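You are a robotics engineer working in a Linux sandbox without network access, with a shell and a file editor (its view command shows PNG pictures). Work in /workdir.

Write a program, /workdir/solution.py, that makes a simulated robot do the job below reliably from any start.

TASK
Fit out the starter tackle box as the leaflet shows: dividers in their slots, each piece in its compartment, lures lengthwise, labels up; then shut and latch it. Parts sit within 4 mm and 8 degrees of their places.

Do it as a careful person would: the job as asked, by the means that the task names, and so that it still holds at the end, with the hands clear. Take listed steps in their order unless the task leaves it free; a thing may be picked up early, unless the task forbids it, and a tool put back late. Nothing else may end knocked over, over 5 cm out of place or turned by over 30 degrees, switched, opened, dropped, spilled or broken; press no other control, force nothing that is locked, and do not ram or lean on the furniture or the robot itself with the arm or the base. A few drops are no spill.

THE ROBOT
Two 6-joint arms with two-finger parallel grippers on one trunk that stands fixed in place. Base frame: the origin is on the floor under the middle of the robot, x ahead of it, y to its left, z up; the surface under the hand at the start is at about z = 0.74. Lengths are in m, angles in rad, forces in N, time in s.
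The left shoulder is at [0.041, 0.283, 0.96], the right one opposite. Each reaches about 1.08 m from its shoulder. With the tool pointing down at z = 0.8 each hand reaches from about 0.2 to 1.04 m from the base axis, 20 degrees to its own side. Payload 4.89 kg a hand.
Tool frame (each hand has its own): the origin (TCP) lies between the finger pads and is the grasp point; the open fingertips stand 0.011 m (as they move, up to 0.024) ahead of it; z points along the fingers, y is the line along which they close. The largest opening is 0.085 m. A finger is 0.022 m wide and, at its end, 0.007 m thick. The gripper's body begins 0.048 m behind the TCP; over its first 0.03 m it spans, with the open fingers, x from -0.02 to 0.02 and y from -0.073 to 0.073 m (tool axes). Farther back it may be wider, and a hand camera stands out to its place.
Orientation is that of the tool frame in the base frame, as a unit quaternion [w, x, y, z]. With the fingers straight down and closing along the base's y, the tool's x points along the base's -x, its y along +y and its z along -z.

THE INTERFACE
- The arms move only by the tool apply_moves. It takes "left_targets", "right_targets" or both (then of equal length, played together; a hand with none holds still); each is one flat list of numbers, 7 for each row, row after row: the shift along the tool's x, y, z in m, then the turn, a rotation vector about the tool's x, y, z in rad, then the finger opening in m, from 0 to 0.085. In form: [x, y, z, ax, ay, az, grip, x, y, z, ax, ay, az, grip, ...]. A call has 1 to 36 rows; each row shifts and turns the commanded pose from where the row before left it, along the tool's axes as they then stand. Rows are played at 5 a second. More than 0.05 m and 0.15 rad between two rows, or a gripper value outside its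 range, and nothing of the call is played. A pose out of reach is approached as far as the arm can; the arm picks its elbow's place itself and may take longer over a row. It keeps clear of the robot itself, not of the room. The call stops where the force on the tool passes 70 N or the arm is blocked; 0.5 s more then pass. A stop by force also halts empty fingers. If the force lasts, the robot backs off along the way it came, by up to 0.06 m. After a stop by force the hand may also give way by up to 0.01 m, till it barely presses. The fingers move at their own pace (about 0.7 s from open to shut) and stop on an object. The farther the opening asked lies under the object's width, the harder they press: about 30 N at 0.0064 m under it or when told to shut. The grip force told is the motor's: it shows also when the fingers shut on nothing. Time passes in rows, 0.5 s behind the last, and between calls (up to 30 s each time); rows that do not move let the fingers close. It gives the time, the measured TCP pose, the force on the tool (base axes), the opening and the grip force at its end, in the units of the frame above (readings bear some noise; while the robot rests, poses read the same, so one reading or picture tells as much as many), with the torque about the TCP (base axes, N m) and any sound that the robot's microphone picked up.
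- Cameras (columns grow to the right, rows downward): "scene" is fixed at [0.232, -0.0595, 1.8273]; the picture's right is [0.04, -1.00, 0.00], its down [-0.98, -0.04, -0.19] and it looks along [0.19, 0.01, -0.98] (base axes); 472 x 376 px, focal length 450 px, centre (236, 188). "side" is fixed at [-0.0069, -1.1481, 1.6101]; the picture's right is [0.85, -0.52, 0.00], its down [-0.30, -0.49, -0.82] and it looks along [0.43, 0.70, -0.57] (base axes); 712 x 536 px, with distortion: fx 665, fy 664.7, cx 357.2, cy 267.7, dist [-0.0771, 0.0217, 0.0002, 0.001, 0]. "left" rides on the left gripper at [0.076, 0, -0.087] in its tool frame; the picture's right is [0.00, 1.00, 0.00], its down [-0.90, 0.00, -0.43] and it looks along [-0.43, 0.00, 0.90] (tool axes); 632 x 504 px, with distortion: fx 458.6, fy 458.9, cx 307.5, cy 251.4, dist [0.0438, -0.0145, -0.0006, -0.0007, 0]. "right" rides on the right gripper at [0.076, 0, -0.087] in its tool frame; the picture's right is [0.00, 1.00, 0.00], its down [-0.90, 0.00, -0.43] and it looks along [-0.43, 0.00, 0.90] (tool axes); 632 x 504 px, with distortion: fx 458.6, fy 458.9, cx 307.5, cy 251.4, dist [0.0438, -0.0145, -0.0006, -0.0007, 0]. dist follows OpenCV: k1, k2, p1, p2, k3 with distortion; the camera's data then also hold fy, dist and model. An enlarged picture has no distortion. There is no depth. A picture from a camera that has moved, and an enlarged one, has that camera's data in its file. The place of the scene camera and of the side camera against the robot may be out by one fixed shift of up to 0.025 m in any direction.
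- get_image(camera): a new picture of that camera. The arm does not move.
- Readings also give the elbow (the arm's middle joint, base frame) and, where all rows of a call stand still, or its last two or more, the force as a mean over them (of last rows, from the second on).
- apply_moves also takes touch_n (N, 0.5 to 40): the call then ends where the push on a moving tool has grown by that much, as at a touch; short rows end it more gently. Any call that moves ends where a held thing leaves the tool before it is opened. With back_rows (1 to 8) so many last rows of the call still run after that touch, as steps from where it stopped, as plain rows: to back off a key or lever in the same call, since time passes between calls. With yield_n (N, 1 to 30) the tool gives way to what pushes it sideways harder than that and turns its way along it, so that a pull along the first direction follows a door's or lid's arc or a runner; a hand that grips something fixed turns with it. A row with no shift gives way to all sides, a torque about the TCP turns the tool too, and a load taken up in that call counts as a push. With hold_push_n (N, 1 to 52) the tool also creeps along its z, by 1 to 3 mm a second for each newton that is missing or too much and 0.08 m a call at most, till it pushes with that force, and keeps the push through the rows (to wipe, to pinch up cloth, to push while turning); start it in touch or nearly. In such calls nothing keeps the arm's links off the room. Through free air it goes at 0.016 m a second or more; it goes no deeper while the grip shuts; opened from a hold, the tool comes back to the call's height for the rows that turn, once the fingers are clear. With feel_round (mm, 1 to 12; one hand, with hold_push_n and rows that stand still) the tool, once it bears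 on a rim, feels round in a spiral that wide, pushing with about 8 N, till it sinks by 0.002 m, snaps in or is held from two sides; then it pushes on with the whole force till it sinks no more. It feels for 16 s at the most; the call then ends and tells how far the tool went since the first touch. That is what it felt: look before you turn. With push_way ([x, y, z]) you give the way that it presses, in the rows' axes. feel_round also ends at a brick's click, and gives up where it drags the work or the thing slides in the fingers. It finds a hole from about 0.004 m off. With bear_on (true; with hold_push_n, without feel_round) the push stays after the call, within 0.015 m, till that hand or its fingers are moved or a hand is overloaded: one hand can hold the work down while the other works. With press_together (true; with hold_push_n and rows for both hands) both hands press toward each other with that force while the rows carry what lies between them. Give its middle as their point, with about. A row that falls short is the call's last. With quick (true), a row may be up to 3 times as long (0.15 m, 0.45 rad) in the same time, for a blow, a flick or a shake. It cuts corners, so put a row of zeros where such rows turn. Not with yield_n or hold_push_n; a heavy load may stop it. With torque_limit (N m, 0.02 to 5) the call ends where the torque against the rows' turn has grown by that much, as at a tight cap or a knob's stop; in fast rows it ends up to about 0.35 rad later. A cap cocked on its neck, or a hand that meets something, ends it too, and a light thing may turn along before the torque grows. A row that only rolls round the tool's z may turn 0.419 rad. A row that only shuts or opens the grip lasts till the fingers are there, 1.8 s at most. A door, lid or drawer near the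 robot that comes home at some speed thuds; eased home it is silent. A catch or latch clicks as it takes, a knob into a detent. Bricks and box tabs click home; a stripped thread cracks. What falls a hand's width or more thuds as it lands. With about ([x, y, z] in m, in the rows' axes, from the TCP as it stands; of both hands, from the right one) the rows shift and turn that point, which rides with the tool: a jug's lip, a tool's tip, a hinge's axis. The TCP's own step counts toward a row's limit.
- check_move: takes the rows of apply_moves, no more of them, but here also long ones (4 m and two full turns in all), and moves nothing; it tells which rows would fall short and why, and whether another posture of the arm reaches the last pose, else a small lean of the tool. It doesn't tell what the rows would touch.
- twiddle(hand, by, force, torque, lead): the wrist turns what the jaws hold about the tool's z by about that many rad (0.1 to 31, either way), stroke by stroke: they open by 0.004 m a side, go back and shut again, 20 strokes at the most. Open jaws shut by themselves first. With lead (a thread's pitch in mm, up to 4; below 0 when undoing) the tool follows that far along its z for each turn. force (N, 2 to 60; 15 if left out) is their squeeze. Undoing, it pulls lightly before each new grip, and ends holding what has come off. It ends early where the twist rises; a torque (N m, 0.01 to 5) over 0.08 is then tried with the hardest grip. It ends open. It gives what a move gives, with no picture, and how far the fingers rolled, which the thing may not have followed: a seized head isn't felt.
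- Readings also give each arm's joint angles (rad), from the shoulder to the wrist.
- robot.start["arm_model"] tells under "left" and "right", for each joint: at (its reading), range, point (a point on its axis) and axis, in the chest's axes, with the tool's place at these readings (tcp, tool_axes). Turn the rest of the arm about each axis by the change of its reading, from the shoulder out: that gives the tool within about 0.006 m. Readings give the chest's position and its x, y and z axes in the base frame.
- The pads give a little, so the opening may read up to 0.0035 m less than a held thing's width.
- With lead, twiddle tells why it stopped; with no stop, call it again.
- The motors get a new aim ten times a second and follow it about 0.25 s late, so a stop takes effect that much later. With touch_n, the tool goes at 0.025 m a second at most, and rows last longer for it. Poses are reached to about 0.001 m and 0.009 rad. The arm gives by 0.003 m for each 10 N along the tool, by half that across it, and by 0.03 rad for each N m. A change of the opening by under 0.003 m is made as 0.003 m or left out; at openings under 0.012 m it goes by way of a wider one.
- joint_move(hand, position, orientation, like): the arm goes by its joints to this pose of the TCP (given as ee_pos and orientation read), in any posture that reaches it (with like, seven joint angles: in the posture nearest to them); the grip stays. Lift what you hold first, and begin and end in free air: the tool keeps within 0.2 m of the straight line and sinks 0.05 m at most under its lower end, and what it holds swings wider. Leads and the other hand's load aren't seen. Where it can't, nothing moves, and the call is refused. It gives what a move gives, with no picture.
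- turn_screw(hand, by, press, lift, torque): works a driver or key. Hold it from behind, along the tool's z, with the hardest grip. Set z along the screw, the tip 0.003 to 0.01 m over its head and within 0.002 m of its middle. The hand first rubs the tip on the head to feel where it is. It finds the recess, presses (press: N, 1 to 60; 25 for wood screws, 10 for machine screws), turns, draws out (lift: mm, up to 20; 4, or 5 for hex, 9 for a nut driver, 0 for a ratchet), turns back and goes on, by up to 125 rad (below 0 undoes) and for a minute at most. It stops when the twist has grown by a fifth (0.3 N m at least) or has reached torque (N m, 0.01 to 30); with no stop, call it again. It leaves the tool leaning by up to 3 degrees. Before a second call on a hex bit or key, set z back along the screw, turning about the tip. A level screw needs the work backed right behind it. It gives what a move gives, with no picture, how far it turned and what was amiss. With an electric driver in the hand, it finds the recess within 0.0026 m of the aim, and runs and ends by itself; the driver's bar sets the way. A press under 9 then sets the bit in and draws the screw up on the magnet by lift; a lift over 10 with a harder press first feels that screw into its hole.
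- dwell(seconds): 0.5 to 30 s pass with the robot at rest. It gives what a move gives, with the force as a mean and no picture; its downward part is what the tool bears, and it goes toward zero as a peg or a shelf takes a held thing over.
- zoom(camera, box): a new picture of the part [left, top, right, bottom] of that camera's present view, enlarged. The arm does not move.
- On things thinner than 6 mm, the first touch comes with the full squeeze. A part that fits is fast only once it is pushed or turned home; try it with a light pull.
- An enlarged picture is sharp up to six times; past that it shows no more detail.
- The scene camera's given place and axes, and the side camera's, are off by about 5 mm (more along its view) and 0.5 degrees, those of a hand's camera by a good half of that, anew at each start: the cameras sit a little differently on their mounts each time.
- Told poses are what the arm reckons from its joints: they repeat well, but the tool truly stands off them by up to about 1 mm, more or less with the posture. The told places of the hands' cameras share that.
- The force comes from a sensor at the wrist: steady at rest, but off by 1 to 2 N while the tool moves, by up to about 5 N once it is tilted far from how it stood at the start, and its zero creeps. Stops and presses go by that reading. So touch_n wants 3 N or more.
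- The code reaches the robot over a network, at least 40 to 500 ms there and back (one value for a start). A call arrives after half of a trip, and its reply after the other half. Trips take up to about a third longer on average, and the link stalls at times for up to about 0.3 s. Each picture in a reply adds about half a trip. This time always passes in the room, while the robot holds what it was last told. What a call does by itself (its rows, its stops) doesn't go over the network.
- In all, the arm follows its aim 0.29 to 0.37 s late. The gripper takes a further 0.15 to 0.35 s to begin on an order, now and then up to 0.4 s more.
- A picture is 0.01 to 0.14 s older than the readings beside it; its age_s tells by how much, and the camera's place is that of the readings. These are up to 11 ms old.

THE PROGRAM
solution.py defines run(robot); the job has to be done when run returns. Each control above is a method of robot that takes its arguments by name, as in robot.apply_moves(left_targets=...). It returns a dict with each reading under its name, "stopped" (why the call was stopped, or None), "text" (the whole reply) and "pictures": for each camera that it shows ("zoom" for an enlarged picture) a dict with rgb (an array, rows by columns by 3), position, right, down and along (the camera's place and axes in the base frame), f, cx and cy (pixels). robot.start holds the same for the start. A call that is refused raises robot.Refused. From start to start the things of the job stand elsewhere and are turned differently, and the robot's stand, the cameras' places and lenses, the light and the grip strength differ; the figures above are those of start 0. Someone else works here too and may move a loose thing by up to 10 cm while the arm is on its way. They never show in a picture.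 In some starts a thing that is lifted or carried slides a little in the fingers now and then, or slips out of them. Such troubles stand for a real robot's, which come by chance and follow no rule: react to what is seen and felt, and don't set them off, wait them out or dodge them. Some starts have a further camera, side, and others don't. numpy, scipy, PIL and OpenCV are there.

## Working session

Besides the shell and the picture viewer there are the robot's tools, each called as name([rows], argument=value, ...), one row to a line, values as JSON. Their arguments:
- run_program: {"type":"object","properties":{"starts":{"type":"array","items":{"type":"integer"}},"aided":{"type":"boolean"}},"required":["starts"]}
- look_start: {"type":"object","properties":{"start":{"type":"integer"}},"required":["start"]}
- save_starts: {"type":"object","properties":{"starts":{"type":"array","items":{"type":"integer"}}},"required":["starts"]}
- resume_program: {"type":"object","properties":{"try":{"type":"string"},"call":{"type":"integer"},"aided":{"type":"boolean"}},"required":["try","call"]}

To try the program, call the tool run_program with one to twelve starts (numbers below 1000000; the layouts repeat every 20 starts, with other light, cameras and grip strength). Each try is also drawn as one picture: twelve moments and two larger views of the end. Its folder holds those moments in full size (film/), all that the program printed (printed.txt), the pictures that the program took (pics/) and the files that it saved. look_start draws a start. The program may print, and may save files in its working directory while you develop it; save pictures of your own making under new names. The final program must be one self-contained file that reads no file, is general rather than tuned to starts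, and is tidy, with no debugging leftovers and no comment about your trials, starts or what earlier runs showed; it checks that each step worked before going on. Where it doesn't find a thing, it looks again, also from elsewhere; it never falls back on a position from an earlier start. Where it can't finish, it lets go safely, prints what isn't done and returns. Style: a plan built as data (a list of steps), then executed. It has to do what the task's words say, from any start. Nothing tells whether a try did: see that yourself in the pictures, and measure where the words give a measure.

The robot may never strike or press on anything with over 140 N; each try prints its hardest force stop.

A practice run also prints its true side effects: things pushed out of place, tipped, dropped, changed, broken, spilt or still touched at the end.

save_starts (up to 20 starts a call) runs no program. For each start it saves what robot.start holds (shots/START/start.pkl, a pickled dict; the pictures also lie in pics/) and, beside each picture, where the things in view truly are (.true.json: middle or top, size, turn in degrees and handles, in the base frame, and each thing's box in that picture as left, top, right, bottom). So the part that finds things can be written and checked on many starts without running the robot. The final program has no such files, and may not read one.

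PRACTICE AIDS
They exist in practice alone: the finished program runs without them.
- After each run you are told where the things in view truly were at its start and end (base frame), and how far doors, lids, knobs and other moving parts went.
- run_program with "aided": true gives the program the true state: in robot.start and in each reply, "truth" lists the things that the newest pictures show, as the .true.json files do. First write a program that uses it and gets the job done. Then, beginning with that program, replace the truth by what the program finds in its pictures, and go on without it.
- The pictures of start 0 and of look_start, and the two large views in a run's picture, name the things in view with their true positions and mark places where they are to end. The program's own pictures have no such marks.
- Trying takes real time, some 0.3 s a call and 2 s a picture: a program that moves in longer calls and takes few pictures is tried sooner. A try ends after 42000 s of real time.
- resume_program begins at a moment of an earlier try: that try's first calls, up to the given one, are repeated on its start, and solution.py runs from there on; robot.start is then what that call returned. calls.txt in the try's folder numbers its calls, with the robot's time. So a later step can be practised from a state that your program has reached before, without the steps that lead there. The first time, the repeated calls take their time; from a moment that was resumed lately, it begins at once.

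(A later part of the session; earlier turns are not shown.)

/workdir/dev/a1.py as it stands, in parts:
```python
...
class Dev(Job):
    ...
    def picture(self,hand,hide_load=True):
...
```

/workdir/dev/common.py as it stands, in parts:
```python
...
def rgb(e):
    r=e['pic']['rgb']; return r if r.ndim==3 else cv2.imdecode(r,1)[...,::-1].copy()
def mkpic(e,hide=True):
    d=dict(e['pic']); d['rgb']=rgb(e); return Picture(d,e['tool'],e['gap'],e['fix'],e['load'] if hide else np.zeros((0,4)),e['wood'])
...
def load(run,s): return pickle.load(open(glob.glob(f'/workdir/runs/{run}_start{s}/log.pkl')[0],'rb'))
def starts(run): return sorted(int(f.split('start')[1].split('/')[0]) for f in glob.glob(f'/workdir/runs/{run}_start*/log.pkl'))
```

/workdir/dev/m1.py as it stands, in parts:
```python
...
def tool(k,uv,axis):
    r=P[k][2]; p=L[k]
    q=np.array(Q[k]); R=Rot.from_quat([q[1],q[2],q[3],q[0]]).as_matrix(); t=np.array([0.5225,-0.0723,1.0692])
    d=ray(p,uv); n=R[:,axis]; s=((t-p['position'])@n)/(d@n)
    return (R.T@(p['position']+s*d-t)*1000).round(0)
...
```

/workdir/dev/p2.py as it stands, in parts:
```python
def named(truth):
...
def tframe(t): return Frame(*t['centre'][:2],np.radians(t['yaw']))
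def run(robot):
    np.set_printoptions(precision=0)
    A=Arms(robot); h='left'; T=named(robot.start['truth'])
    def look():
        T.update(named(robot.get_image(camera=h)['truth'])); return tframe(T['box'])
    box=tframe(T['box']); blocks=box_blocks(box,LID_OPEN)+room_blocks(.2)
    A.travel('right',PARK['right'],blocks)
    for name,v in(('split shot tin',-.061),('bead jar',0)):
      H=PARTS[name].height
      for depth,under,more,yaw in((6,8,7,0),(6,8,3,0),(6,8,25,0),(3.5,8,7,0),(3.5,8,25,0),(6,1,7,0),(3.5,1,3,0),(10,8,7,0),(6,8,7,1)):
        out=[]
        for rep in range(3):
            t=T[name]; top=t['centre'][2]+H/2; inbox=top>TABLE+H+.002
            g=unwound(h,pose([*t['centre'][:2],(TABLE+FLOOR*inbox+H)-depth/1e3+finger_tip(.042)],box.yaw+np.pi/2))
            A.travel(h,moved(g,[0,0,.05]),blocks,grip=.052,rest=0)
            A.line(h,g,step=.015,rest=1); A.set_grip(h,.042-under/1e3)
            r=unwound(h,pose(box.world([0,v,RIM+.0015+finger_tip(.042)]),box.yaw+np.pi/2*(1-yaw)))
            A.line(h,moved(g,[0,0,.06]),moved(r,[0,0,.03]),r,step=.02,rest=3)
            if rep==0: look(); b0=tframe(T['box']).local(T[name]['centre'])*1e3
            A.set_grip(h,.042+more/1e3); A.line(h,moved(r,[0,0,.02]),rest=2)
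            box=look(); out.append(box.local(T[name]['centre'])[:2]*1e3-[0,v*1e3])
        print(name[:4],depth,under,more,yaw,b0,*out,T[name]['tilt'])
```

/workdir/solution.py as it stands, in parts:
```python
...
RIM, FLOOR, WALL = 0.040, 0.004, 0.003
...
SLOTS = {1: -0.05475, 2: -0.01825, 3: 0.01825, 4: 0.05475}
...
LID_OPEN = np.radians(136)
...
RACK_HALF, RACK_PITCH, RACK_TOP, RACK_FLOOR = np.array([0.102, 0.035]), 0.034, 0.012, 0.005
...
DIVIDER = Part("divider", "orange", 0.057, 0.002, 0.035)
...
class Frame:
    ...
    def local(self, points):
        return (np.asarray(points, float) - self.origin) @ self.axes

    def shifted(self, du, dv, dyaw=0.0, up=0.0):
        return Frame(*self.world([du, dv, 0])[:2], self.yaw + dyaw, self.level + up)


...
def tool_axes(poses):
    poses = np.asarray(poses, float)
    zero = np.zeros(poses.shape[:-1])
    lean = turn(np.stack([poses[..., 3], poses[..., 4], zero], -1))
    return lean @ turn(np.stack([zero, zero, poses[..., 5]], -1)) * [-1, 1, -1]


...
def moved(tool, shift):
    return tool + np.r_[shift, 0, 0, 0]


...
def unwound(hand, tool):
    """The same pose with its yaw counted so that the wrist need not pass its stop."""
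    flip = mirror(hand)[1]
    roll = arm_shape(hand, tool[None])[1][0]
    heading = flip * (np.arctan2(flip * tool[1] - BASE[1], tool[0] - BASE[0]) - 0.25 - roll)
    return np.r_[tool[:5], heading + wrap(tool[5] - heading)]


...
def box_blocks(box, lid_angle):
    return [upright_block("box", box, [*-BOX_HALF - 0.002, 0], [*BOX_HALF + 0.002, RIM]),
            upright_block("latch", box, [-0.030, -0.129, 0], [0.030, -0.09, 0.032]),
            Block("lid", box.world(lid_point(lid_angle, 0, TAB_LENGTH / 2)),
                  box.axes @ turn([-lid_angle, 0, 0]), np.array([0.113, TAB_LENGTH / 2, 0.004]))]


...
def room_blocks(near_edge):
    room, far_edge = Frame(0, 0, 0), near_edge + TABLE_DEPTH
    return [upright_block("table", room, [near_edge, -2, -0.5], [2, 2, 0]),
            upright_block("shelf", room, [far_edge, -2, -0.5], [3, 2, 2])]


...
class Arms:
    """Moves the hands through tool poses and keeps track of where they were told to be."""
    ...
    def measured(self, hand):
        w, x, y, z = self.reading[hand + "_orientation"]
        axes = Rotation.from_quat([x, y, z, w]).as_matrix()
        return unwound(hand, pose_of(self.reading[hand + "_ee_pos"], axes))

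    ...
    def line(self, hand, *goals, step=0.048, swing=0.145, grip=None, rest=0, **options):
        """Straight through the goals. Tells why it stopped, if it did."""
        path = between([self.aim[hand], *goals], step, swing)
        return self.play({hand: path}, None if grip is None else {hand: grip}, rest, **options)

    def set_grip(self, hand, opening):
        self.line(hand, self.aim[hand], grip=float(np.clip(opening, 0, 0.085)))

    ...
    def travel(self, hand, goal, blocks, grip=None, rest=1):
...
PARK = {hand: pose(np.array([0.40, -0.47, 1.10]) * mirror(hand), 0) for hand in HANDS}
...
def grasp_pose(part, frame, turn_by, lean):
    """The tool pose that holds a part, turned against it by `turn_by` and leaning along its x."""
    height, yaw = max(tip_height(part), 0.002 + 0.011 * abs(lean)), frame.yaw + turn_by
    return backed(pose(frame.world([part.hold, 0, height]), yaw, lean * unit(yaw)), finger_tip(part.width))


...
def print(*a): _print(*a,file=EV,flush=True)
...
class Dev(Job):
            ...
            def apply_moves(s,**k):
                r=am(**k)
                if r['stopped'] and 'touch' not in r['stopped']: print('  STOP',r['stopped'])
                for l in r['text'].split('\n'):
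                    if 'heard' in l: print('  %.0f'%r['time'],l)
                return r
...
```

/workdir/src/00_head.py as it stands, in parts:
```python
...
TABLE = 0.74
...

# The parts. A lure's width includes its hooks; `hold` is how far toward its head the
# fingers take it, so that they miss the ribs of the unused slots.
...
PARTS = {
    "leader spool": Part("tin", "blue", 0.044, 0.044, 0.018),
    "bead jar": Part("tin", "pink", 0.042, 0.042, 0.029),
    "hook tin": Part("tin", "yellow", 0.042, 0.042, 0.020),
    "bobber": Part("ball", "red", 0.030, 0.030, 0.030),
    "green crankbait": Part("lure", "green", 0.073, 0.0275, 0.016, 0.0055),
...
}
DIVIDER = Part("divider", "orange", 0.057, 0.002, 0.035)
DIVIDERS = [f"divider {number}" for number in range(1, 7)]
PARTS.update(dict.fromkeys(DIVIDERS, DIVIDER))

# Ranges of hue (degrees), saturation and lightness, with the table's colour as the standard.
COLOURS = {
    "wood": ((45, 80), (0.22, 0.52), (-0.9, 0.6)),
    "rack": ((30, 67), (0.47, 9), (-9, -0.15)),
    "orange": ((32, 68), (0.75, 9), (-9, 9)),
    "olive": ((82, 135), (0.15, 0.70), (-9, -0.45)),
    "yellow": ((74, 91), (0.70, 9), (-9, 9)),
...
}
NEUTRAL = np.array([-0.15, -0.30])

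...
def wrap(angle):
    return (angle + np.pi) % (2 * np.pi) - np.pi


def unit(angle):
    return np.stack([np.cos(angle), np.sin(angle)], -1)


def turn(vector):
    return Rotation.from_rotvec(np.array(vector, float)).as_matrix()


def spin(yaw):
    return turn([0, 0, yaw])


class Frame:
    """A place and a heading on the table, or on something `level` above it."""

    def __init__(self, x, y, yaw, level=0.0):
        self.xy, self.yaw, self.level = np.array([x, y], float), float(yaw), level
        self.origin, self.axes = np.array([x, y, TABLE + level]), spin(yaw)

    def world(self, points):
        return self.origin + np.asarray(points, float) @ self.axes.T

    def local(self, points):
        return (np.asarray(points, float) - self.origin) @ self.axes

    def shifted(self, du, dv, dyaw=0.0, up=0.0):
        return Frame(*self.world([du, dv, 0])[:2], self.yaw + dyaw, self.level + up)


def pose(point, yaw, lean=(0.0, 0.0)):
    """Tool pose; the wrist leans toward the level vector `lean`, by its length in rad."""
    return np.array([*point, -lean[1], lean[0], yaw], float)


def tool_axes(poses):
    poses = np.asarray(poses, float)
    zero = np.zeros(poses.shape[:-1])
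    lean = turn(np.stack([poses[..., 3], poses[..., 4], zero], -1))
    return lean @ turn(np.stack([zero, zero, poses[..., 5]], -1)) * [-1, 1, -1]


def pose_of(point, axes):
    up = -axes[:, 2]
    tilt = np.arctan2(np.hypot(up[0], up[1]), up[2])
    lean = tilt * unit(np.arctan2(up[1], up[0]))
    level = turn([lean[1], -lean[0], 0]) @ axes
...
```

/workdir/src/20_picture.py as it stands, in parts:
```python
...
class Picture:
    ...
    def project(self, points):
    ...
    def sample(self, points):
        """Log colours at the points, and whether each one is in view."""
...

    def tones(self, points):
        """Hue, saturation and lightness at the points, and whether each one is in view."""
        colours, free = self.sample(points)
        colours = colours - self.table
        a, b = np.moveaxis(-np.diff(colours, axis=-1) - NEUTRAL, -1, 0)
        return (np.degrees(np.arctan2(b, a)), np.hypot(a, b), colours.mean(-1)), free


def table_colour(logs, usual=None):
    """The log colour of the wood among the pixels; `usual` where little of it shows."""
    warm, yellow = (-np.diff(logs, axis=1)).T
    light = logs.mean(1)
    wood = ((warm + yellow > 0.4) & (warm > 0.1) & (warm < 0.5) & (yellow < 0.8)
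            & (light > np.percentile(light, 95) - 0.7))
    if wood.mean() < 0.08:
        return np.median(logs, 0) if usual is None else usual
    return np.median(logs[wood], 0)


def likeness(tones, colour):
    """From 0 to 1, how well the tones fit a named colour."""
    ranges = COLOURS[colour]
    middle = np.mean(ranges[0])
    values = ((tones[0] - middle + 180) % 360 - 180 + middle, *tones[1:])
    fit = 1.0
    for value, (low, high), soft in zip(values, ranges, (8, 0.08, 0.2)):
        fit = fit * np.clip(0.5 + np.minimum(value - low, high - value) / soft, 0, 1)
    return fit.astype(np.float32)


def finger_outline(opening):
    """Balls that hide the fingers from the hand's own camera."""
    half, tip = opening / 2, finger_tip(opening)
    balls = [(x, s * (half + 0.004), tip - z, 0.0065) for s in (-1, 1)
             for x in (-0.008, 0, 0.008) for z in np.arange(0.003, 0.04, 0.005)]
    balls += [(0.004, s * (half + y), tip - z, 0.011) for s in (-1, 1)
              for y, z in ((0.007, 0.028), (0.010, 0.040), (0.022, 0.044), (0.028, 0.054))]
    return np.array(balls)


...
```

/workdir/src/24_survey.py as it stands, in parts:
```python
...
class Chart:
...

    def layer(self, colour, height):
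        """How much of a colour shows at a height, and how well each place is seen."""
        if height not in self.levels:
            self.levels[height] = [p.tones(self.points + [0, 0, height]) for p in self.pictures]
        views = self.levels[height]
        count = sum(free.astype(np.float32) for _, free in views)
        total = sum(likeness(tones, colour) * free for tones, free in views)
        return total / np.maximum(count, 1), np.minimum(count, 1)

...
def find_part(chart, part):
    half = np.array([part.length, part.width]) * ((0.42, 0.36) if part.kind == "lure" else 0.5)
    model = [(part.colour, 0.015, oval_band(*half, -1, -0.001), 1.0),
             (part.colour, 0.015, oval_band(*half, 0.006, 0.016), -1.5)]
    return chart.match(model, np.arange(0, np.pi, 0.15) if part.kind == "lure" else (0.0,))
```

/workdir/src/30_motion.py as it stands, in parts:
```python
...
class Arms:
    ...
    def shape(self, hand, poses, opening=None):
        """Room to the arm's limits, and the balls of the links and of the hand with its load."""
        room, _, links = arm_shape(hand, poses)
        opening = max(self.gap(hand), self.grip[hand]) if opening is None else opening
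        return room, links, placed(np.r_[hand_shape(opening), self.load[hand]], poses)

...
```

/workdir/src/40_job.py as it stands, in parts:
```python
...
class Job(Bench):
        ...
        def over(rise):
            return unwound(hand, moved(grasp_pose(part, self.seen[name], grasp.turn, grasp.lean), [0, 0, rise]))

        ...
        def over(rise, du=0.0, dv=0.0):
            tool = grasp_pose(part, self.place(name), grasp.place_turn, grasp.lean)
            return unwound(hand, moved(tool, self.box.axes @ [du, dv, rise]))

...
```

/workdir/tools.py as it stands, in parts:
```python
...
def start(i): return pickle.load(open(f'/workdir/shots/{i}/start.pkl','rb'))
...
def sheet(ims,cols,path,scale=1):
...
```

```bash
cd /workdir
python - <<'E'
s=open('dev/p2.py').read()
head=s[:s.index('def run')]
open('dev/head.py','w').write(head)
open('dev/p4.py','w').write('''
def run(robot):
    np.set_printoptions(precision=1,suppress=True)
    A=Arms(robot); h='left'; T=named(robot.start['truth'])
    def look():
        T.update(named(robot.get_image(camera=h)['truth'])); return tframe(T['box'])
    box=tframe(T['box']); blocks=box_blocks(box,LID_OPEN)+room_blocks(.2)
    A.travel('right',PARK['right'],blocks)
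    g=unwound(h,grasp_pose(DIVIDER,tframe(T['divider 1']).shifted(0,0,np.pi/2,RACK_FLOOR),0,0))
    A.travel(h,moved(g,[0,0,.05]),blocks,grip=.02); A.line(h,g,step=.01); A.set_grip(h,0); A.line(h,moved(g,[0,0,.09]),step=.015)
    first=True
    for method in('feel','sweep'):
      for du,dv,dy in((1.3,0,0),(-2,0,0),(0,2,0),(2,-2,0),(0,-3.5,0),(1,0,1.5),(-3,1,-1)):
        s=unwound(h,grasp_pose(DIVIDER,box.shifted(SLOTS[2]+du/1e3,dv/1e3,np.pi/2+np.radians(dy),FLOOR),0,0))
        A.line(h,moved(s,[0,0,.06]),moved(s,[0,0,.040]),rest=1); t0=A.reading['time']
        A.line(h,s,step=.003,touch_n=3); z=[(A.measured(h)-s)[2]*1e3]
        for k in range(3):
            if z[-1]<5: break
            if method=='feel':
                r=robot.apply_moves(left_targets=[0,0,0,0,0,0,0]*2,hold_push_n=8,feel_round=5); A.reading=r; A.aim[h]=A.measured(h)
                if first: print(r['stopped'],[l for l in r['text'].split('\\n') if not l.startswith(('left_','right_','chest','time'))]); first=False
                z.append((A.measured(h)-s)[2]*1e3)
            else:
                c=moved(A.aim[h],[0,0,-.0015]); rad=.0015*(k+1)
                A.line(h,c,*[moved(c,box.axes@[a*rad,b*rad,-.0001*i]) for i,(a,b) in enumerate(((0,1),(0,-1),(0,0),(1,0),(-1,0),(0,0)))],step=.001,rest=1)
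            A.line(h,np.r_[A.aim[h][:2],s[2],A.aim[h][3:]],step=.003,touch_n=4); z.append((A.measured(h)-s)[2]*1e3)
        t=A.reading['time']-t0; d=box.axes.T@(A.measured(h)-s)[:3]*1e3
        A.line(h,moved(A.aim[h],[0,0,.045]),step=.008,rest=1); old=box; box=look(); tool=A.measured(h)
        print(method,du,dv,dy,np.array(z),'%.0fs'%t,'tool',d[:2],'box',old.local(box.origin)[:2]*1e3,T['box']['yaw'],'held',(T['divider 1']['centre']-tool[:3])@tool_axes(tool)*1e3,T['divider 1']['tilt'])
''')
E
cat src/*.py dev/head.py dev/p4.py > solution.py
```

```text
(no output)
```

run_program(starts=[0], aided=true)

```text
start 0: the program ran to its end; ended at 218 s after 92 calls; force stops 0; side effects: kit divider is still touched; picture: runs/021_start0/film.png
truly, at the start (base frame, m): starter tackle box middle [0.495, -0.094, 0.76], turned -110.0 degrees; divider middle [0.53, 0.255, 0.762], turned -90.0 degrees; divider middle [0.53, 0.221, 0.762], turned -90.0 degrees; divider middle [0.53, 0.187, 0.762], turned -90.0 degrees; divider middle [0.53, 0.153, 0.762], turned -90.0 degrees; divider middle [0.53, 0.119, 0.762], turned -90.0 degrees; divider middle [0.53, 0.085, 0.762], turned -90.0 degrees; leader spool middle [0.417, 0.203, 0.749], turned 67.0 degrees; popper middle [0.588, -0.505, 0.749], turned 14.0 degrees; split shot tin middle [0.385, 0.097, 0.75], turned -139.0 degrees; bead jar middle [0.615, 0.186, 0.754], turned -73.0 degrees; bobber middle [0.614, -0.281, 0.756], turned -121.0 degrees; crankbait middle [0.452, -0.296, 0.748], turned 112.0 degrees; crankbait middle [0.313, -0.195, 0.748], turned -27.0 degrees; cannonball sinker middle [0.465, -0.431, 0.753], turned -106.0 degrees; hook tin middle [0.305, 0.007, 0.75], turned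 -106.0 degrees
truly, at the end (base frame, m): starter tackle box middle [0.49, -0.087, 0.76], turned -109.0 degrees; divider middle [0.495, -0.07, 0.809], turned -109.0 degrees; divider middle [0.53, 0.221, 0.762], turned -90.0 degrees; divider middle [0.53, 0.187, 0.762], turned -90.0 degrees; divider middle [0.53, 0.153, 0.762], turned -90.0 degrees; divider middle [0.53, 0.119, 0.762], turned -90.0 degrees; divider middle [0.53, 0.085, 0.762], turned -90.0 degrees; leader spool middle [0.417, 0.203, 0.749], turned 67.0 degrees; popper middle [0.588, -0.505, 0.749], turned 14.0 degrees; split shot tin middle [0.385, 0.097, 0.75], turned -139.0 degrees; bead jar middle [0.615, 0.186, 0.754], turned -73.0 degrees; bobber middle [0.614, -0.281, 0.756], turned -121.0 degrees; crankbait middle [0.452, -0.296, 0.748], turned 112.0 degrees; crankbait middle [0.313, -0.195, 0.748], turned -27.0 degrees; cannonball sinker middle [0.465, -0.431, 0.753], turned -106.0 degrees; hook tin middle [0.305, 0.007, 0.75], turned -106.0 degrees
feel 1.3 0 0 [0.1] 4s tool [-0.1  0.4] box [ 1.3 -0.6] -110.0 held [ 0.7 -0.2 26.4] 0
feel -2 0 0 [-0.1] 4s tool [-0.1  0.4] box [-1.3  0.6] -110.0 held [-0.2 -0.1 26. ] 0
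stopped in row 2 (left hand): it sank and bears again, or is held from two sides; the commanded pose is now the measured one ["left joints allow a turn about the tool's z of: [3.316, -2.618]", 'the left tool went since the first touch: [0.0002, 0.0004, -0.0348]', 'stopped in row 2 (left hand): it sank and bears again, or is held from two sides; the commanded pose is now the measured one']
feel 0 2 0 [34.8 -0.3 -0.3] 7s tool [-0.6 -0.6] box [-0.3  0.9] -110.0 held [ 0.7 -0.2 26.3] 0
feel 2 -2 0 [35.2 -0.5 -0.5] 11s tool [-2.4 -0.5] box [-0.3 -2.2] -110.0 held [ 0.4 -0.6 26. ] 0
feel 0 -3.5 0 [35.2 -0.7 -0.7] 10s tool [-2.6  2.7] box [-1.9 -0.7] -110.0 held [ 0.4 -0.7 25.2] 0
feel 1 0 1.5 [34.2 -0.3 -0.3] 10s tool [-1.7 -1.8] box [-0.3 -2.2] -110.0 held [ 0.3 -0.4 25.6] 1
feel -3 1 -1 [35.4 -1.2 -0.2] 11s tool [0.  1.7] box [-3.2  3.1] -110.0 held [ 0.5 -0.4 25.1] 0
sweep 1.3 0 0 [-0.2] 4s tool [0.2 0.3] box [ 2.2 -0.3] -110.0 held [-0.  -0.6 25.3] 0
sweep -2 0 0 [-0.9] 4s tool [0.3 0.1] box [-0.9 -0.3] -110.0 held [-0.3 -0.8 24.8] 0
sweep 0 2 0 [34.   0.6] 9s tool [-0.1  0.6] box [0.3 2.2] -110.0 held [ 0.4 -0.6 25.5] 1
sweep 2 -2 0 [34.8 33.5  0. ] 18s tool [-0.3 -0.3] box [ 2.  -2.5] -110.0 held [ 0.4 -0.1 24.6] 0
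sweep 0 -3.5 0 [35.  34.7  0.5] 18s tool [0.1 0.3] box [ 0.4 -4.1] -110.0 held [ 0.1 -0.3 24.4] 1
sweep 1 0 1.5 [33.6 33.3 29.7  0.6] 29s tool [-0.2 -0.4] box [ 1.3 -0.6] -108.0 held [-0.1 -0.6 24.4] 2
sweep -3 1 -1 [34.7 33.3  0.9] 18s tool [-1.  -0.7] box [-4.1 -0.3] -109.0 held [ 1.1 -0.5 24.9] 2
```

```bash
cd /workdir
cat > dev/v1.py <<'E'
exec(open('/workdir/dev/common.py').read())
ims=[]
names=['leader spool','bead jar','hook tin','split shot tin','bobber','sinker','purple crankbait','divider 3']
for s,kind in ((102,'locate'),(104,'locate'),(109,'locate'),(111,'locate'),(102,'check'),(109,'check'),(111,'check')):
    L=load('020',s)
    for n in names:
        e=[e for e in L if e['part']==n and e['name']==kind][-2 if kind=='locate' else -1]; p=mkpic(e); c=p.project(np.array(named(e['truth'])[n]['centre']))
        ims.append(cv2.getRectSubPix(rgb(e),(190,190),tuple(map(float,c))))
tools.sheet(ims,8,'v/a.png',1.1)
E
python dev/v1.py
```

```text
(no output)
```

View /workdir/v/a.png

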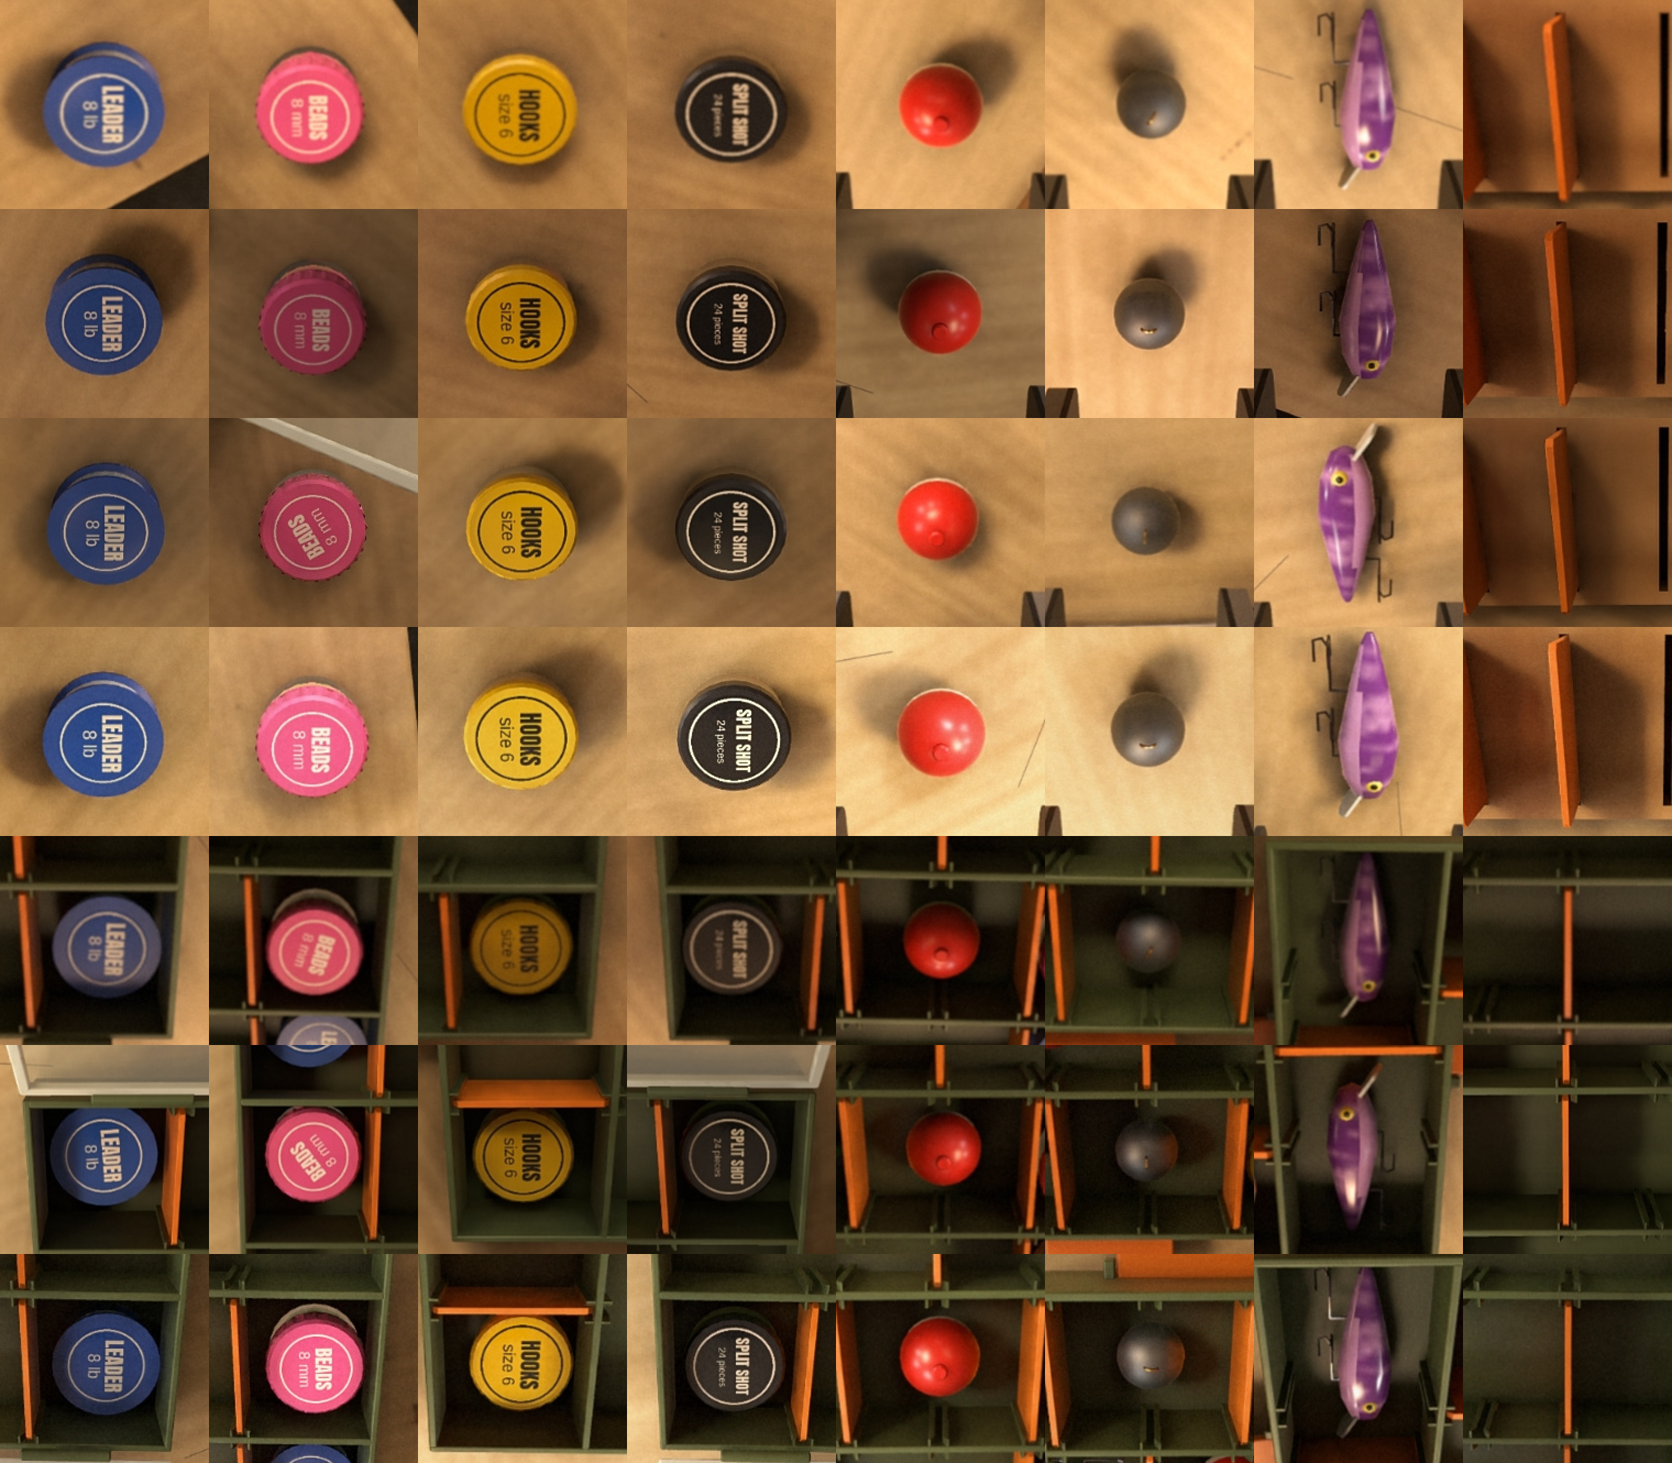

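```bash
cd /workdir && cat > dev/mk_close.py <<'E'
exec(open('/workdir/dev/common.py').read())
out=[]
for s in starts('020'):
    for e in load('020',s):
        if e['name'] in('locate','check','survey_pictures'): e['start']=s; out.append(e)
pickle.dump(out,open('/workdir/dev/close.pkl','wb')); print(len(out))
E
python dev/mk_close.py; cat > dev/t1.py <<'E'
exec(open('/workdir/dev/common.py').read())
import collections
D=pickle.load(open('/workdir/dev/close.pkl','rb')); C=collections.defaultdict(list); ring=collections.defaultdict(list)
for e in D:
    n=e['part']
    if e['name']=='survey_pictures' or n not in PARTS: continue
    t=named(e['truth'])[n]; part=PARTS[n]
    if t['tilt']>3: continue
    p=mkpic(e); f=tframe(t); c=np.array(t['centre']); a=np.linspace(0,6.28,60); U=np.c_[unit(a),0*a]
    if part.kind=='tin':
        top=c+[0,0,part.height/2]; P=top+.0185*U
        rs=np.arange(.012,.02,.0002); best=max(((np.abs(np.diff(p.tones(top+[dx,dy,0]+rs[:,None,None]*U)[0][2].mean(1))).max(),dx,dy) for dx in np.arange(-3,4)*4e-4 for dy in np.arange(-3,4)*4e-4))
        pr=p.tones(top+[*best[1:],0]+rs[:,None,None]*U)[0][2].mean(1); ring[n].append(rs[(pr.argmin() if 'hook' in n else pr.argmax())])
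    elif part.kind=='ball': P=c+.009*U
    elif part.kind=='lure': P=f.world(np.c_[np.linspace(-.02,.02,60),.0035+.004*np.sin(a*7),0*a+.012])
    else:
        if e['name']=='locate':
            (h,s,l),_=p.tones(f.world(np.c_[0*a+.012,np.linspace(-.025,.025,60),0*a+.016])); C['rack','locate'].append(np.median(np.c_[s*np.cos(np.radians(h)),s*np.sin(np.radians(h)),l],0))
        P=c+np.c_[np.linspace(-.025,.025,60)[:,None]*unit(f.yaw+np.pi/2),0*a+.0172]; n='divider'
    (h,s,l),_=p.tones(P); C[n,e['name']].append(np.median(np.c_[s*np.cos(np.radians(h)),s*np.sin(np.radians(h)),l],0))
for k in sorted(C): print(k,len(C[k]),np.median(C[k],0),np.std(C[k],0))
for k in ring: print(k,np.percentile(ring[k],[10,50,90])*1e3)
E
python dev/t1.py
```

```text
636
('bead jar', 'check') 10 [ 0.77 -0.4  -0.04] [0.05 0.04 0.13]
('bead jar', 'locate') 20 [ 0.82 -0.42 -0.04] [0.07 0.06 0.11]
('bobber', 'check') 10 [ 1.47  0.33 -0.98] [0.06 0.06 0.13]
('bobber', 'locate') 20 [ 1.37  0.26 -0.86] [0.08 0.07 0.24]
('divider', 'check') 68 [ 0.54  0.69 -0.33] [0.05 0.13 0.16]
('divider', 'locate') 213 [ 0.57  0.91 -0.33] [0.06 0.16 0.21]
('green crankbait', 'check') 9 [-0.29  1.12 -0.58] [0.07 0.07 0.1 ]
('green crankbait', 'locate') 20 [-0.29  1.11 -0.49] [0.04 0.09 0.12]
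('hook tin', 'check') 10 [ 0.22  1.44 -0.56] [0.03 0.23 0.13]
('hook tin', 'locate') 20 [ 0.18  1.32 -0.25] [0.02 0.42 0.18]
('leader spool', 'check') 11 [-0.23 -0.57 -0.79] [0.06 0.07 0.13]
('leader spool', 'locate') 30 [-0.35 -0.65 -0.37] [0.09 0.08 0.11]
('purple crankbait', 'check') 10 [ 0.4  -0.46 -0.36] [0.04 0.06 0.11]
('purple crankbait', 'locate') 20 [ 0.39 -0.49 -0.23] [0.06 0.09 0.22]
('rack', 'locate') 213 [ 0.34  0.43 -0.59] [0.08 0.07 0.31]
('sinker', 'check') 9 [ 0.03 -0.01 -0.93] [0.02 0.04 0.16]
('sinker', 'locate') 19 [ 0.08  0.11 -0.79] [0.03 0.06 0.1 ]
('split shot tin', 'check') 10 [ 0.09  0.08 -1.2 ] [0.04 0.05 0.13]
('split shot tin', 'locate') 24 [ 0.05  0.02 -1.05] [0.03 0.05 0.32]
leader spool [15.4 15.4 15.6]
split shot tin [16.2  16.2  16.34]
bead jar [14.4 14.4 14.6]
hook tin [16.2 16.2 16.4]
```

```bash
cd /workdir && python - <<'E'
def sub(f,a,b,n=1):
    s=open(f).read(); assert a in s,(f,a); open(f,'w').write(s.replace(a,b) if n==0 else s.replace(a,b,n))
def span(f,a,b,new):
    s=open(f).read(); i=s.index(a); j=s.index(b,i); open(f,'w').write(s[:i]+new+s[j:])
f='src/00_head.py'
span(f,'# The parts. A lure','DIVIDER = Part','''# The parts. A lure's width includes its hooks, and `hold` is how far toward its head the
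# fingers take it so that they miss the ribs of unused slots. A tin's label bears a `ring`.
Part = namedtuple("Part", "kind colours length width height hold ring", defaults=[0.0, 0.0])
PARTS = {
    "leader spool": Part("tin", ("blue",), 0.044, 0.044, 0.018, ring=0.0154),
    "bead jar": Part("tin", ("pink",), 0.042, 0.042, 0.029, ring=0.0144),
    "hook tin": Part("tin", ("yellow",), 0.042, 0.042, 0.020, ring=0.0162),
    "green crankbait": Part("lure", ("green",), 0.073, 0.0275, 0.016, hold=0.0055),
    "purple crankbait": Part("lure", ("purple",), 0.073, 0.0275, 0.016, hold=-0.0055),
    "split shot tin": Part("tin", ("dark",), 0.042, 0.042, 0.020, ring=0.0162),
    "popper": Part("lure", ("white",), 0.092, 0.0256, 0.019),
    "bobber": Part("ball", ("red", "white"), 0.030, 0.030, 0.030),
    "sinker": Part("ball", ("dark",), 0.025, 0.025, 0.025),
}
''')
sub(f,'DIVIDER = Part("divider", "orange",','DIVIDER = Part("divider", ("orange",),')
sub(f,'''PARTS.update(dict.fromkeys(DIVIDERS, DIVIDER))
''','''PARTS.update(dict.fromkeys(DIVIDERS, DIVIDER))

# A lure's body, by the lure's length: places along it and half widths there, in mm.
LURE_BODIES = {0.073: ((-36.5, -33, -23, -10, 3, 18, 25.5, 28.5), (1.2, 2.7, 5, 8, 10.5, 9.5, 5.5, 2.5)),
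               0.092: ((-46, -41, -20, 8, 27, 44, 46), (1.3, 2.9, 6.3, 9.7, 9.3, 8, 7))}
LURE_AXIS = 0.0035
''')
sub(f,'''NEUTRAL = np.array''','''# Typical tints: log red over green, and log green over blue.
TINTS = {"orange": (0.6, 1.0), "yellow": (0.2, 1.4), "green": (-0.3, 1.1), "blue": (-0.3, -0.6),
         "purple": (0.4, -0.5), "pink": (0.8, -0.4), "red": (1.4, 0.3), "dark": (0.03, 0.0), "white": (0.0, 0.0)}
NEUTRAL = np.array''')
span(f,'class Frame:','def pose(','''class Frame:
    """A place and a heading on the table, or on something `level` above it. Pitch and
    roll are for things that have fallen over."""

    def __init__(self, x, y, yaw, level=0.0, pitch=0.0, roll=0.0):
        self.xy, self.yaw, self.level = np.array([x, y], float), float(yaw), level
        self.origin = np.array([x, y, TABLE + level])
        self.axes = Rotation.from_euler("ZYX", [yaw, pitch, roll]).as_matrix()

    def world(self, points):
        return self.origin + np.asarray(points, float) @ self.axes.T

    def local(self, points):
        return (np.asarray(points, float) - self.origin) @ self.axes

    def shifted(self, du, dv, dyaw=0.0, up=0.0):
        return Frame(*self.world([du, dv, 0])[:2], self.yaw + dyaw, self.level + up)


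def frame_of(origin, axes):
    yaw, pitch, roll = Rotation.from_matrix(axes).as_euler("ZYX")
    return Frame(*origin[:2], yaw, origin[2] - TABLE, pitch, roll)


def centre_of(part, frame):
    return frame.world([0, 0, part.height / 2])


def frame_about(part, centre, axes):
    return frame_of(centre - axes[:, 2] * part.height / 2, axes)


''')
f='src/20_picture.py'
span(f,'    def tones(','def table_colour','''    def tints(self, points):
        """Tint and lightness at the points, and whether each one is in view."""
        colours, free = self.sample(points)
        colours = colours - self.table
        return -np.diff(colours, axis=-1) - NEUTRAL, colours.mean(-1), free

    def tones(self, points):
        """Hue, saturation and lightness at the points, and whether each one is in view."""
        tint, light, free = self.tints(points)
        a, b = np.moveaxis(tint, -1, 0)
        return (np.degrees(np.arctan2(b, a)), np.hypot(a, b), light), free


''')
span(f,'def likeness','def finger_outline','''def likeness(tones, *colours):
    """From 0 to 1, how well the tones fit one of the named colours."""
    best = 0.0
    for ranges in (COLOURS[colour] for colour in colours):
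        middle = np.mean(ranges[0])
        values = ((tones[0] - middle + 180) % 360 - 180 + middle, *tones[1:])
        fit = 1.0
        for value, (low, high), soft in zip(values, ranges, (8, 0.08, 0.2)):
            fit = fit * np.clip(0.5 + np.minimum(value - low, high - value) / soft, 0, 1)
        best = np.maximum(best, fit)
    return best.astype(np.float32)


''')
f='src/24_survey.py'
sub(f,'''    def layer(self, colour, height):
        """How much of a colour shows at a height, and how well each place is seen."""''','''    def layer(self, colours, height):
        """How much of the colours shows at a height, and how well each place is seen."""''')
sub(f,'likeness(tones, colour) * free','likeness(tones, *np.atleast_1d(colours)) * free')
sub(f,'[(part.colour, 0.015','[(part.colours, 0.015'); sub(f,'(part.colour, 0.015','(part.colours, 0.015')
open('src/26_close.py','w').write('''# ---------------------------------------------------------------- fitting a part closely

def circle(radius, count=24):
    return radius * unit(np.arange(count) * 2 * np.pi / count)


def surface(part):
    """Points on a part's outside (a lure's without its hooks and lip), in its own frame."""
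    half = np.array([part.length, part.width, part.height]) / 2
    if part.kind == "divider":
        points = np.array(list(product((-1, 1), repeat=3))) * half
    elif part.kind == "tin":
        points = np.array([[x, y, z] for x, y in circle(half[0]) for z in (-half[2], half[2])])
    elif part.kind == "ball":
        points = half * [[x, y, np.sin(up)] for up in np.linspace(-1.5, 1.5, 21) for x, y in circle(np.cos(up))]
    else:
        places, radii = np.array(LURE_BODIES[part.length]) / 1000
        points = np.array([[x, y + LURE_AXIS, z * half[2] / radii.max()]
                           for x, radius in zip(places, radii) for y, z in circle(radius, 16)])
    return points + [0, 0, half[2]]


def silhouette(picture, points, count=56):
    """Evenly spread points of a convex body's outline, and the outward directions there."""
    pixels = picture.project(points).astype(np.float32)
    corners = cv2.convexHull(pixels, returnPoints=False).ravel()
    corners = np.r_[corners, corners[0]]
    run = np.r_[0, np.cumsum(np.linalg.norm(np.diff(pixels[corners], axis=0), axis=1))]
    spots = (np.arange(count) + 0.5) * run[-1] / count
    outline = np.stack([np.interp(spots, run, points[corners, axis]) for axis in range(3)], -1)
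    sides = np.diff(points[corners], axis=0)[np.clip(np.searchsorted(run, spots) - 1, 0, len(run) - 2)]
    outward = np.cross(sides, outline - picture.position)
    return outline, outward / (np.linalg.norm(outward, axis=1, keepdims=True) + 1e-12)


def displaced(points, centre, changes):
    """The points under each of several shifts and turns about the centre."""
    spun = np.einsum("nij,...j->n...i", turn(changes[:, 3:]), points - centre)
    return centre + spun + changes[:, :3].reshape(-1, *[1] * (points.ndim - 1), 3)


def seen_mean(values, free):
    return (values * free).sum(-1) / np.maximum(free.sum(-1), 0.6 * free.shape[-1])


def rate_outline(picture, part, frame, changes, reach):
    """For each change of the pose, from -1 to 1: does the part's colour end at its outline?"""
    outline, outward = silhouette(picture, frame.world(surface(part)))
    depth = min(reach, 0.4 * part.width)
    probes = outline + np.array([-depth, reach])[:, None, None] * outward
    tint, _, free = picture.tints(displaced(probes, centre_of(part, frame), changes))
    off = np.min([np.linalg.norm(tint - TINTS[colour], axis=-1) for colour in part.colours], axis=0)
    step = (off[:, 1] - off[:, 0]) / (off[:, 1] + off[:, 0] + 0.15)
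    return seen_mean(np.clip(step / 0.4, -1, 1), free.all(1))


def rate_label(picture, part, frame, changes, _):
    """For each change of the pose, from -1 to 1: does the label's ring show?"""
    probes = frame.world([np.c_[circle(part.ring + more, 40), np.full(40, part.height)]
                          for more in (0, -0.0011, 0.0011)])
    _, light, free = picture.tints(displaced(probes, centre_of(part, frame), changes))
    light = -light if "yellow" in part.colours else light
    return seen_mean(np.clip((light[:, 0] - light[:, 1:].max(1)) / 0.25, -0.3, 1), free.all(1))


def fit_part(pictures, part, frame, spread, rate=rate_outline):
    """The pose near `frame` that fits the pictures best, and its rating. `spread` bounds
    the search: shifts along and turns about the base's axes."""
    chance, spread = np.random.default_rng(0), np.array(spread, float)
    for count in (2500, 600, 400, 300, 200, 200):
        changes = chance.uniform(-1, 1, (count, 6)) * spread
        changes[0] = 0
        reach = np.clip(0.4 * spread[0], 0.0008, 0.003)
        ratings = np.mean([rate(picture, part, frame, changes, reach) for picture in pictures], axis=0)
        best = changes[np.argsort(-ratings)[:1 if count > 200 else 4]].mean(0)
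        frame = frame_about(part, centre_of(part, frame) + best[:3], turn(best[3:]) @ frame.axes)
        spread /= 2.2
    return frame, ratings.max()


def reversed_lure(frame):
    """The pose of a lure whose body lies on the same line with its head the other way."""
    return frame.shifted(0, 2 * LURE_AXIS, np.pi)


def colour_share(picture, part, frame):
    """How much of what shows of the part has its colour."""
    centre = centre_of(part, frame)
    outline, _ = silhouette(picture, frame.world(surface(part)))
    tones, free = picture.tones(np.concatenate([centre + (outline - centre) * k for k in (0.5, 0.7)]))
    return seen_mean(likeness(tones, *part.colours), free)


def fit_upright(pictures, part, frame, reach):
    """Fits a part that stands or lies the right way up: its pose and the rating."""
    spread = [reach, reach, 0, 0, 0, {"lure": 25 * reach, "divider": 12 * reach}.get(part.kind, 0)]
    starts = [frame, reversed_lure(frame)] if part.kind == "lure" else [frame]
    rate = rate_label if part.kind == "tin" else rate_outline
    return max((fit_part(pictures, part, start, spread, rate) for start in starts), key=lambda fit: fit[1])


''')
E
cat > dev/t_close.py <<'E'
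exec(open('/workdir/dev/common.py').read())
import collections
np.set_printoptions(precision=1)
D=pickle.load(open('/workdir/dev/close.pkl','rb')); C=collections.defaultdict(list); rng=np.random.default_rng(1); cnt=collections.Counter()
def tf(t,n,inbox):
    f=tframe(t); return Frame(*f.xy,f.yaw+np.pi/2*('div' in n),FLOOR if inbox else RACK_FLOOR*('div' in n))
t0=time.time()
for e in D:
    n=e['part']
    if e['name']=='survey_pictures' or n not in PARTS: continue
    if len(sys.argv)>1 and sys.argv[1] not in n+PARTS[n].kind: continue
    T=named(e['truth']); t=T[n]; part=PARTS[n]; k=cnt[e['start'],n,e['name']]; cnt[e['start'],n,e['name']]+=1
    if t['tilt']>3 or ('div' in n and (k>2 or n[-1] in '246')): continue
    p=mkpic(e); f=tf(t,n,e['name']=='check'); R=.012
    if not p.sample(f.origin[None])[1][0] and e['name']=='locate' and np.linalg.norm(f.xy-e['tool'][:2])>.05: continue
    g=f.shifted(*rng.uniform(-.008,.008,2),rng.uniform(-.1,.1))
    if part.kind=='lure' and rng.random()<.5: g=reversed_lure(g)
    r,sc=fit_upright([p],part,g,R); d=(r.origin-f.origin)@spin(f.yaw if part.kind in('lure','divider') else e['tool'][5])*1e3
    neg=fit_upright([p],part,Frame(*(f.xy+.05*unit(e['tool'][5])*(1.3 if 'div' in n else 1)),f.yaw+(.7 if part.kind=='lure' else 0),f.level),R)
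    C[n[:7],e['name'],min(k,2) if 'div' in n else ''].append([d[0],d[1],np.degrees(wrap(r.yaw-f.yaw)) if part.kind in('lure','divider') else 0,sc*10,colour_share(p,part,r)*10,neg[1]*10,colour_share(p,part,neg[0])*10])
for k in sorted(C):
    a=np.array(C[k]); print('%-26s'%(k,),len(a),'mean',a[:,:3].mean(0),'sd',a[:,:3].std(0),'max',abs(a[:,:3]).max(0),'score min',a[:,3:5].min(0),'neg max',a[:,5:].max(0))
print(time.time()-t0)
E
python dev/t_close.py
```

```text
('bead ja', 'check', '')   10 mean [0.1 0.4 0. ] sd [0.3 0.4 0. ] max [0.4 0.9 0. ] score min [7.7 7.7] neg max [10.   0.1]
('bead ja', 'locate', '')  20 mean [ 0.4 -0.2  0. ] sd [0.6 0.5 0. ] max [1.9 1.3 0. ] score min [9.2 6.9] neg max [-0.   2.8]
('bobber', 'check', '')    10 mean [ 0.8 -0.3  0. ] sd [0.7 1.5 0. ] max [2.  3.3 0. ] score min [5.  9.4] neg max [3.1 0. ]
('bobber', 'locate', '')   20 mean [0.9 0.1 0. ] sd [1.2 0.5 0. ] max [2.5 1.2 0. ] score min [3.1 9. ] neg max [1.5 0. ]
('divider', 'check', 0)    35 mean [ 5.8  0.2 -0.4] sd [5.1 1.3 1.3] max [13.9  3.   4.7] score min [3.4 3.5] neg max [8.2 8.9]
('divider', 'locate', 0)   34 mean [ 0.6  0.4 -0.1] sd [1.3 0.8 0.8] max [2.6 1.9 2.4] score min [5.1 9.7] neg max [5.1 3.6]
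('divider', 'locate', 1)   34 mean [ 0.4 -0.2 -0.2] sd [0.6 0.7 0.6] max [1.8 1.4 2.2] score min [5.7 9. ] neg max [3.6 2.9]
('divider', 'locate', 2)   34 mean [ 2.2  0.3 -0.4] sd [1.2 0.6 0.8] max [3.9 1.4 2.6] score min [7.1 9.2] neg max [5.2 4.3]
('green c', 'check', '')   9 mean [ 0.3  0.1 -0.7] sd [1.9 0.9 2.1] max [3.5 2.2 3.3] score min [5.5 6. ] neg max [3.2 4.2]
('green c', 'locate', '')  20 mean [-0.3 -0.4 -0.2] sd [0.4 0.7 1. ] max [1.3 2.  1.8] score min [7.7 5.5] neg max [3.4 4.4]
('hook ti', 'check', '')   10 mean [ 0.1 -0.   0. ] sd [0.3 0.5 0. ] max [0.6 0.8 0. ] score min [8.5 7.7] neg max [0.2 3.1]
('hook ti', 'locate', '')  20 mean [ 0.3 -0.1  0. ] sd [0.4 0.4 0. ] max [1.  0.8 0. ] score min [8.2 5.1] neg max [0.7 3. ]
('leader ', 'check', '')   11 mean [0.3 0.3 0. ] sd [0.4 0.6 0. ] max [0.8 1.4 0. ] score min [8.8 6.3] neg max [0.3 1.2]
('leader ', 'locate', '')  30 mean [0.5 0.  0. ] sd [0.5 0.4 0. ] max [1.7 1.  0. ] score min [4.6 5.2] neg max [0.5 3.6]
('purple ', 'check', '')   10 mean [ 0.3 -0.1  0.5] sd [1.3 0.6 1.1] max [3.4 1.  2.1] score min [5.7 7.2] neg max [3.1 2.9]
('purple ', 'locate', '')  20 mean [0.5 0.1 0.3] sd [0.4 0.6 0.6] max [1.1 1.5 1.2] score min [8.4 8.2] neg max [3.3 3.4]
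('sinker', 'check', '')    9 mean [ 0.7 -0.6  0. ] sd [1.1 1.7 0. ] max [2.4 2.9 0. ] score min [4.1 7.2] neg max [2.4 0.6]
('sinker', 'locate', '')   19 mean [ 0.7 -0.2  0. ] sd [0.6 0.8 0. ] max [1.6 1.9 0. ] score min [3.5 3.7] neg max [ 3.8 10. ]
('split s', 'check', '')   10 mean [0.5 0.3 0. ] sd [0.3 0.7 0. ] max [1.1 1.4 0. ] score min [10.   6.7] neg max [0.2 0.4]
('split s', 'locate', '')  24 mean [0.5 0.2 0. ] sd [0.4 0.5 0. ] max [1.4 1.1 0. ] score min [8.4 3.4] neg max [0.6 3.1]
72.71539831161499
```

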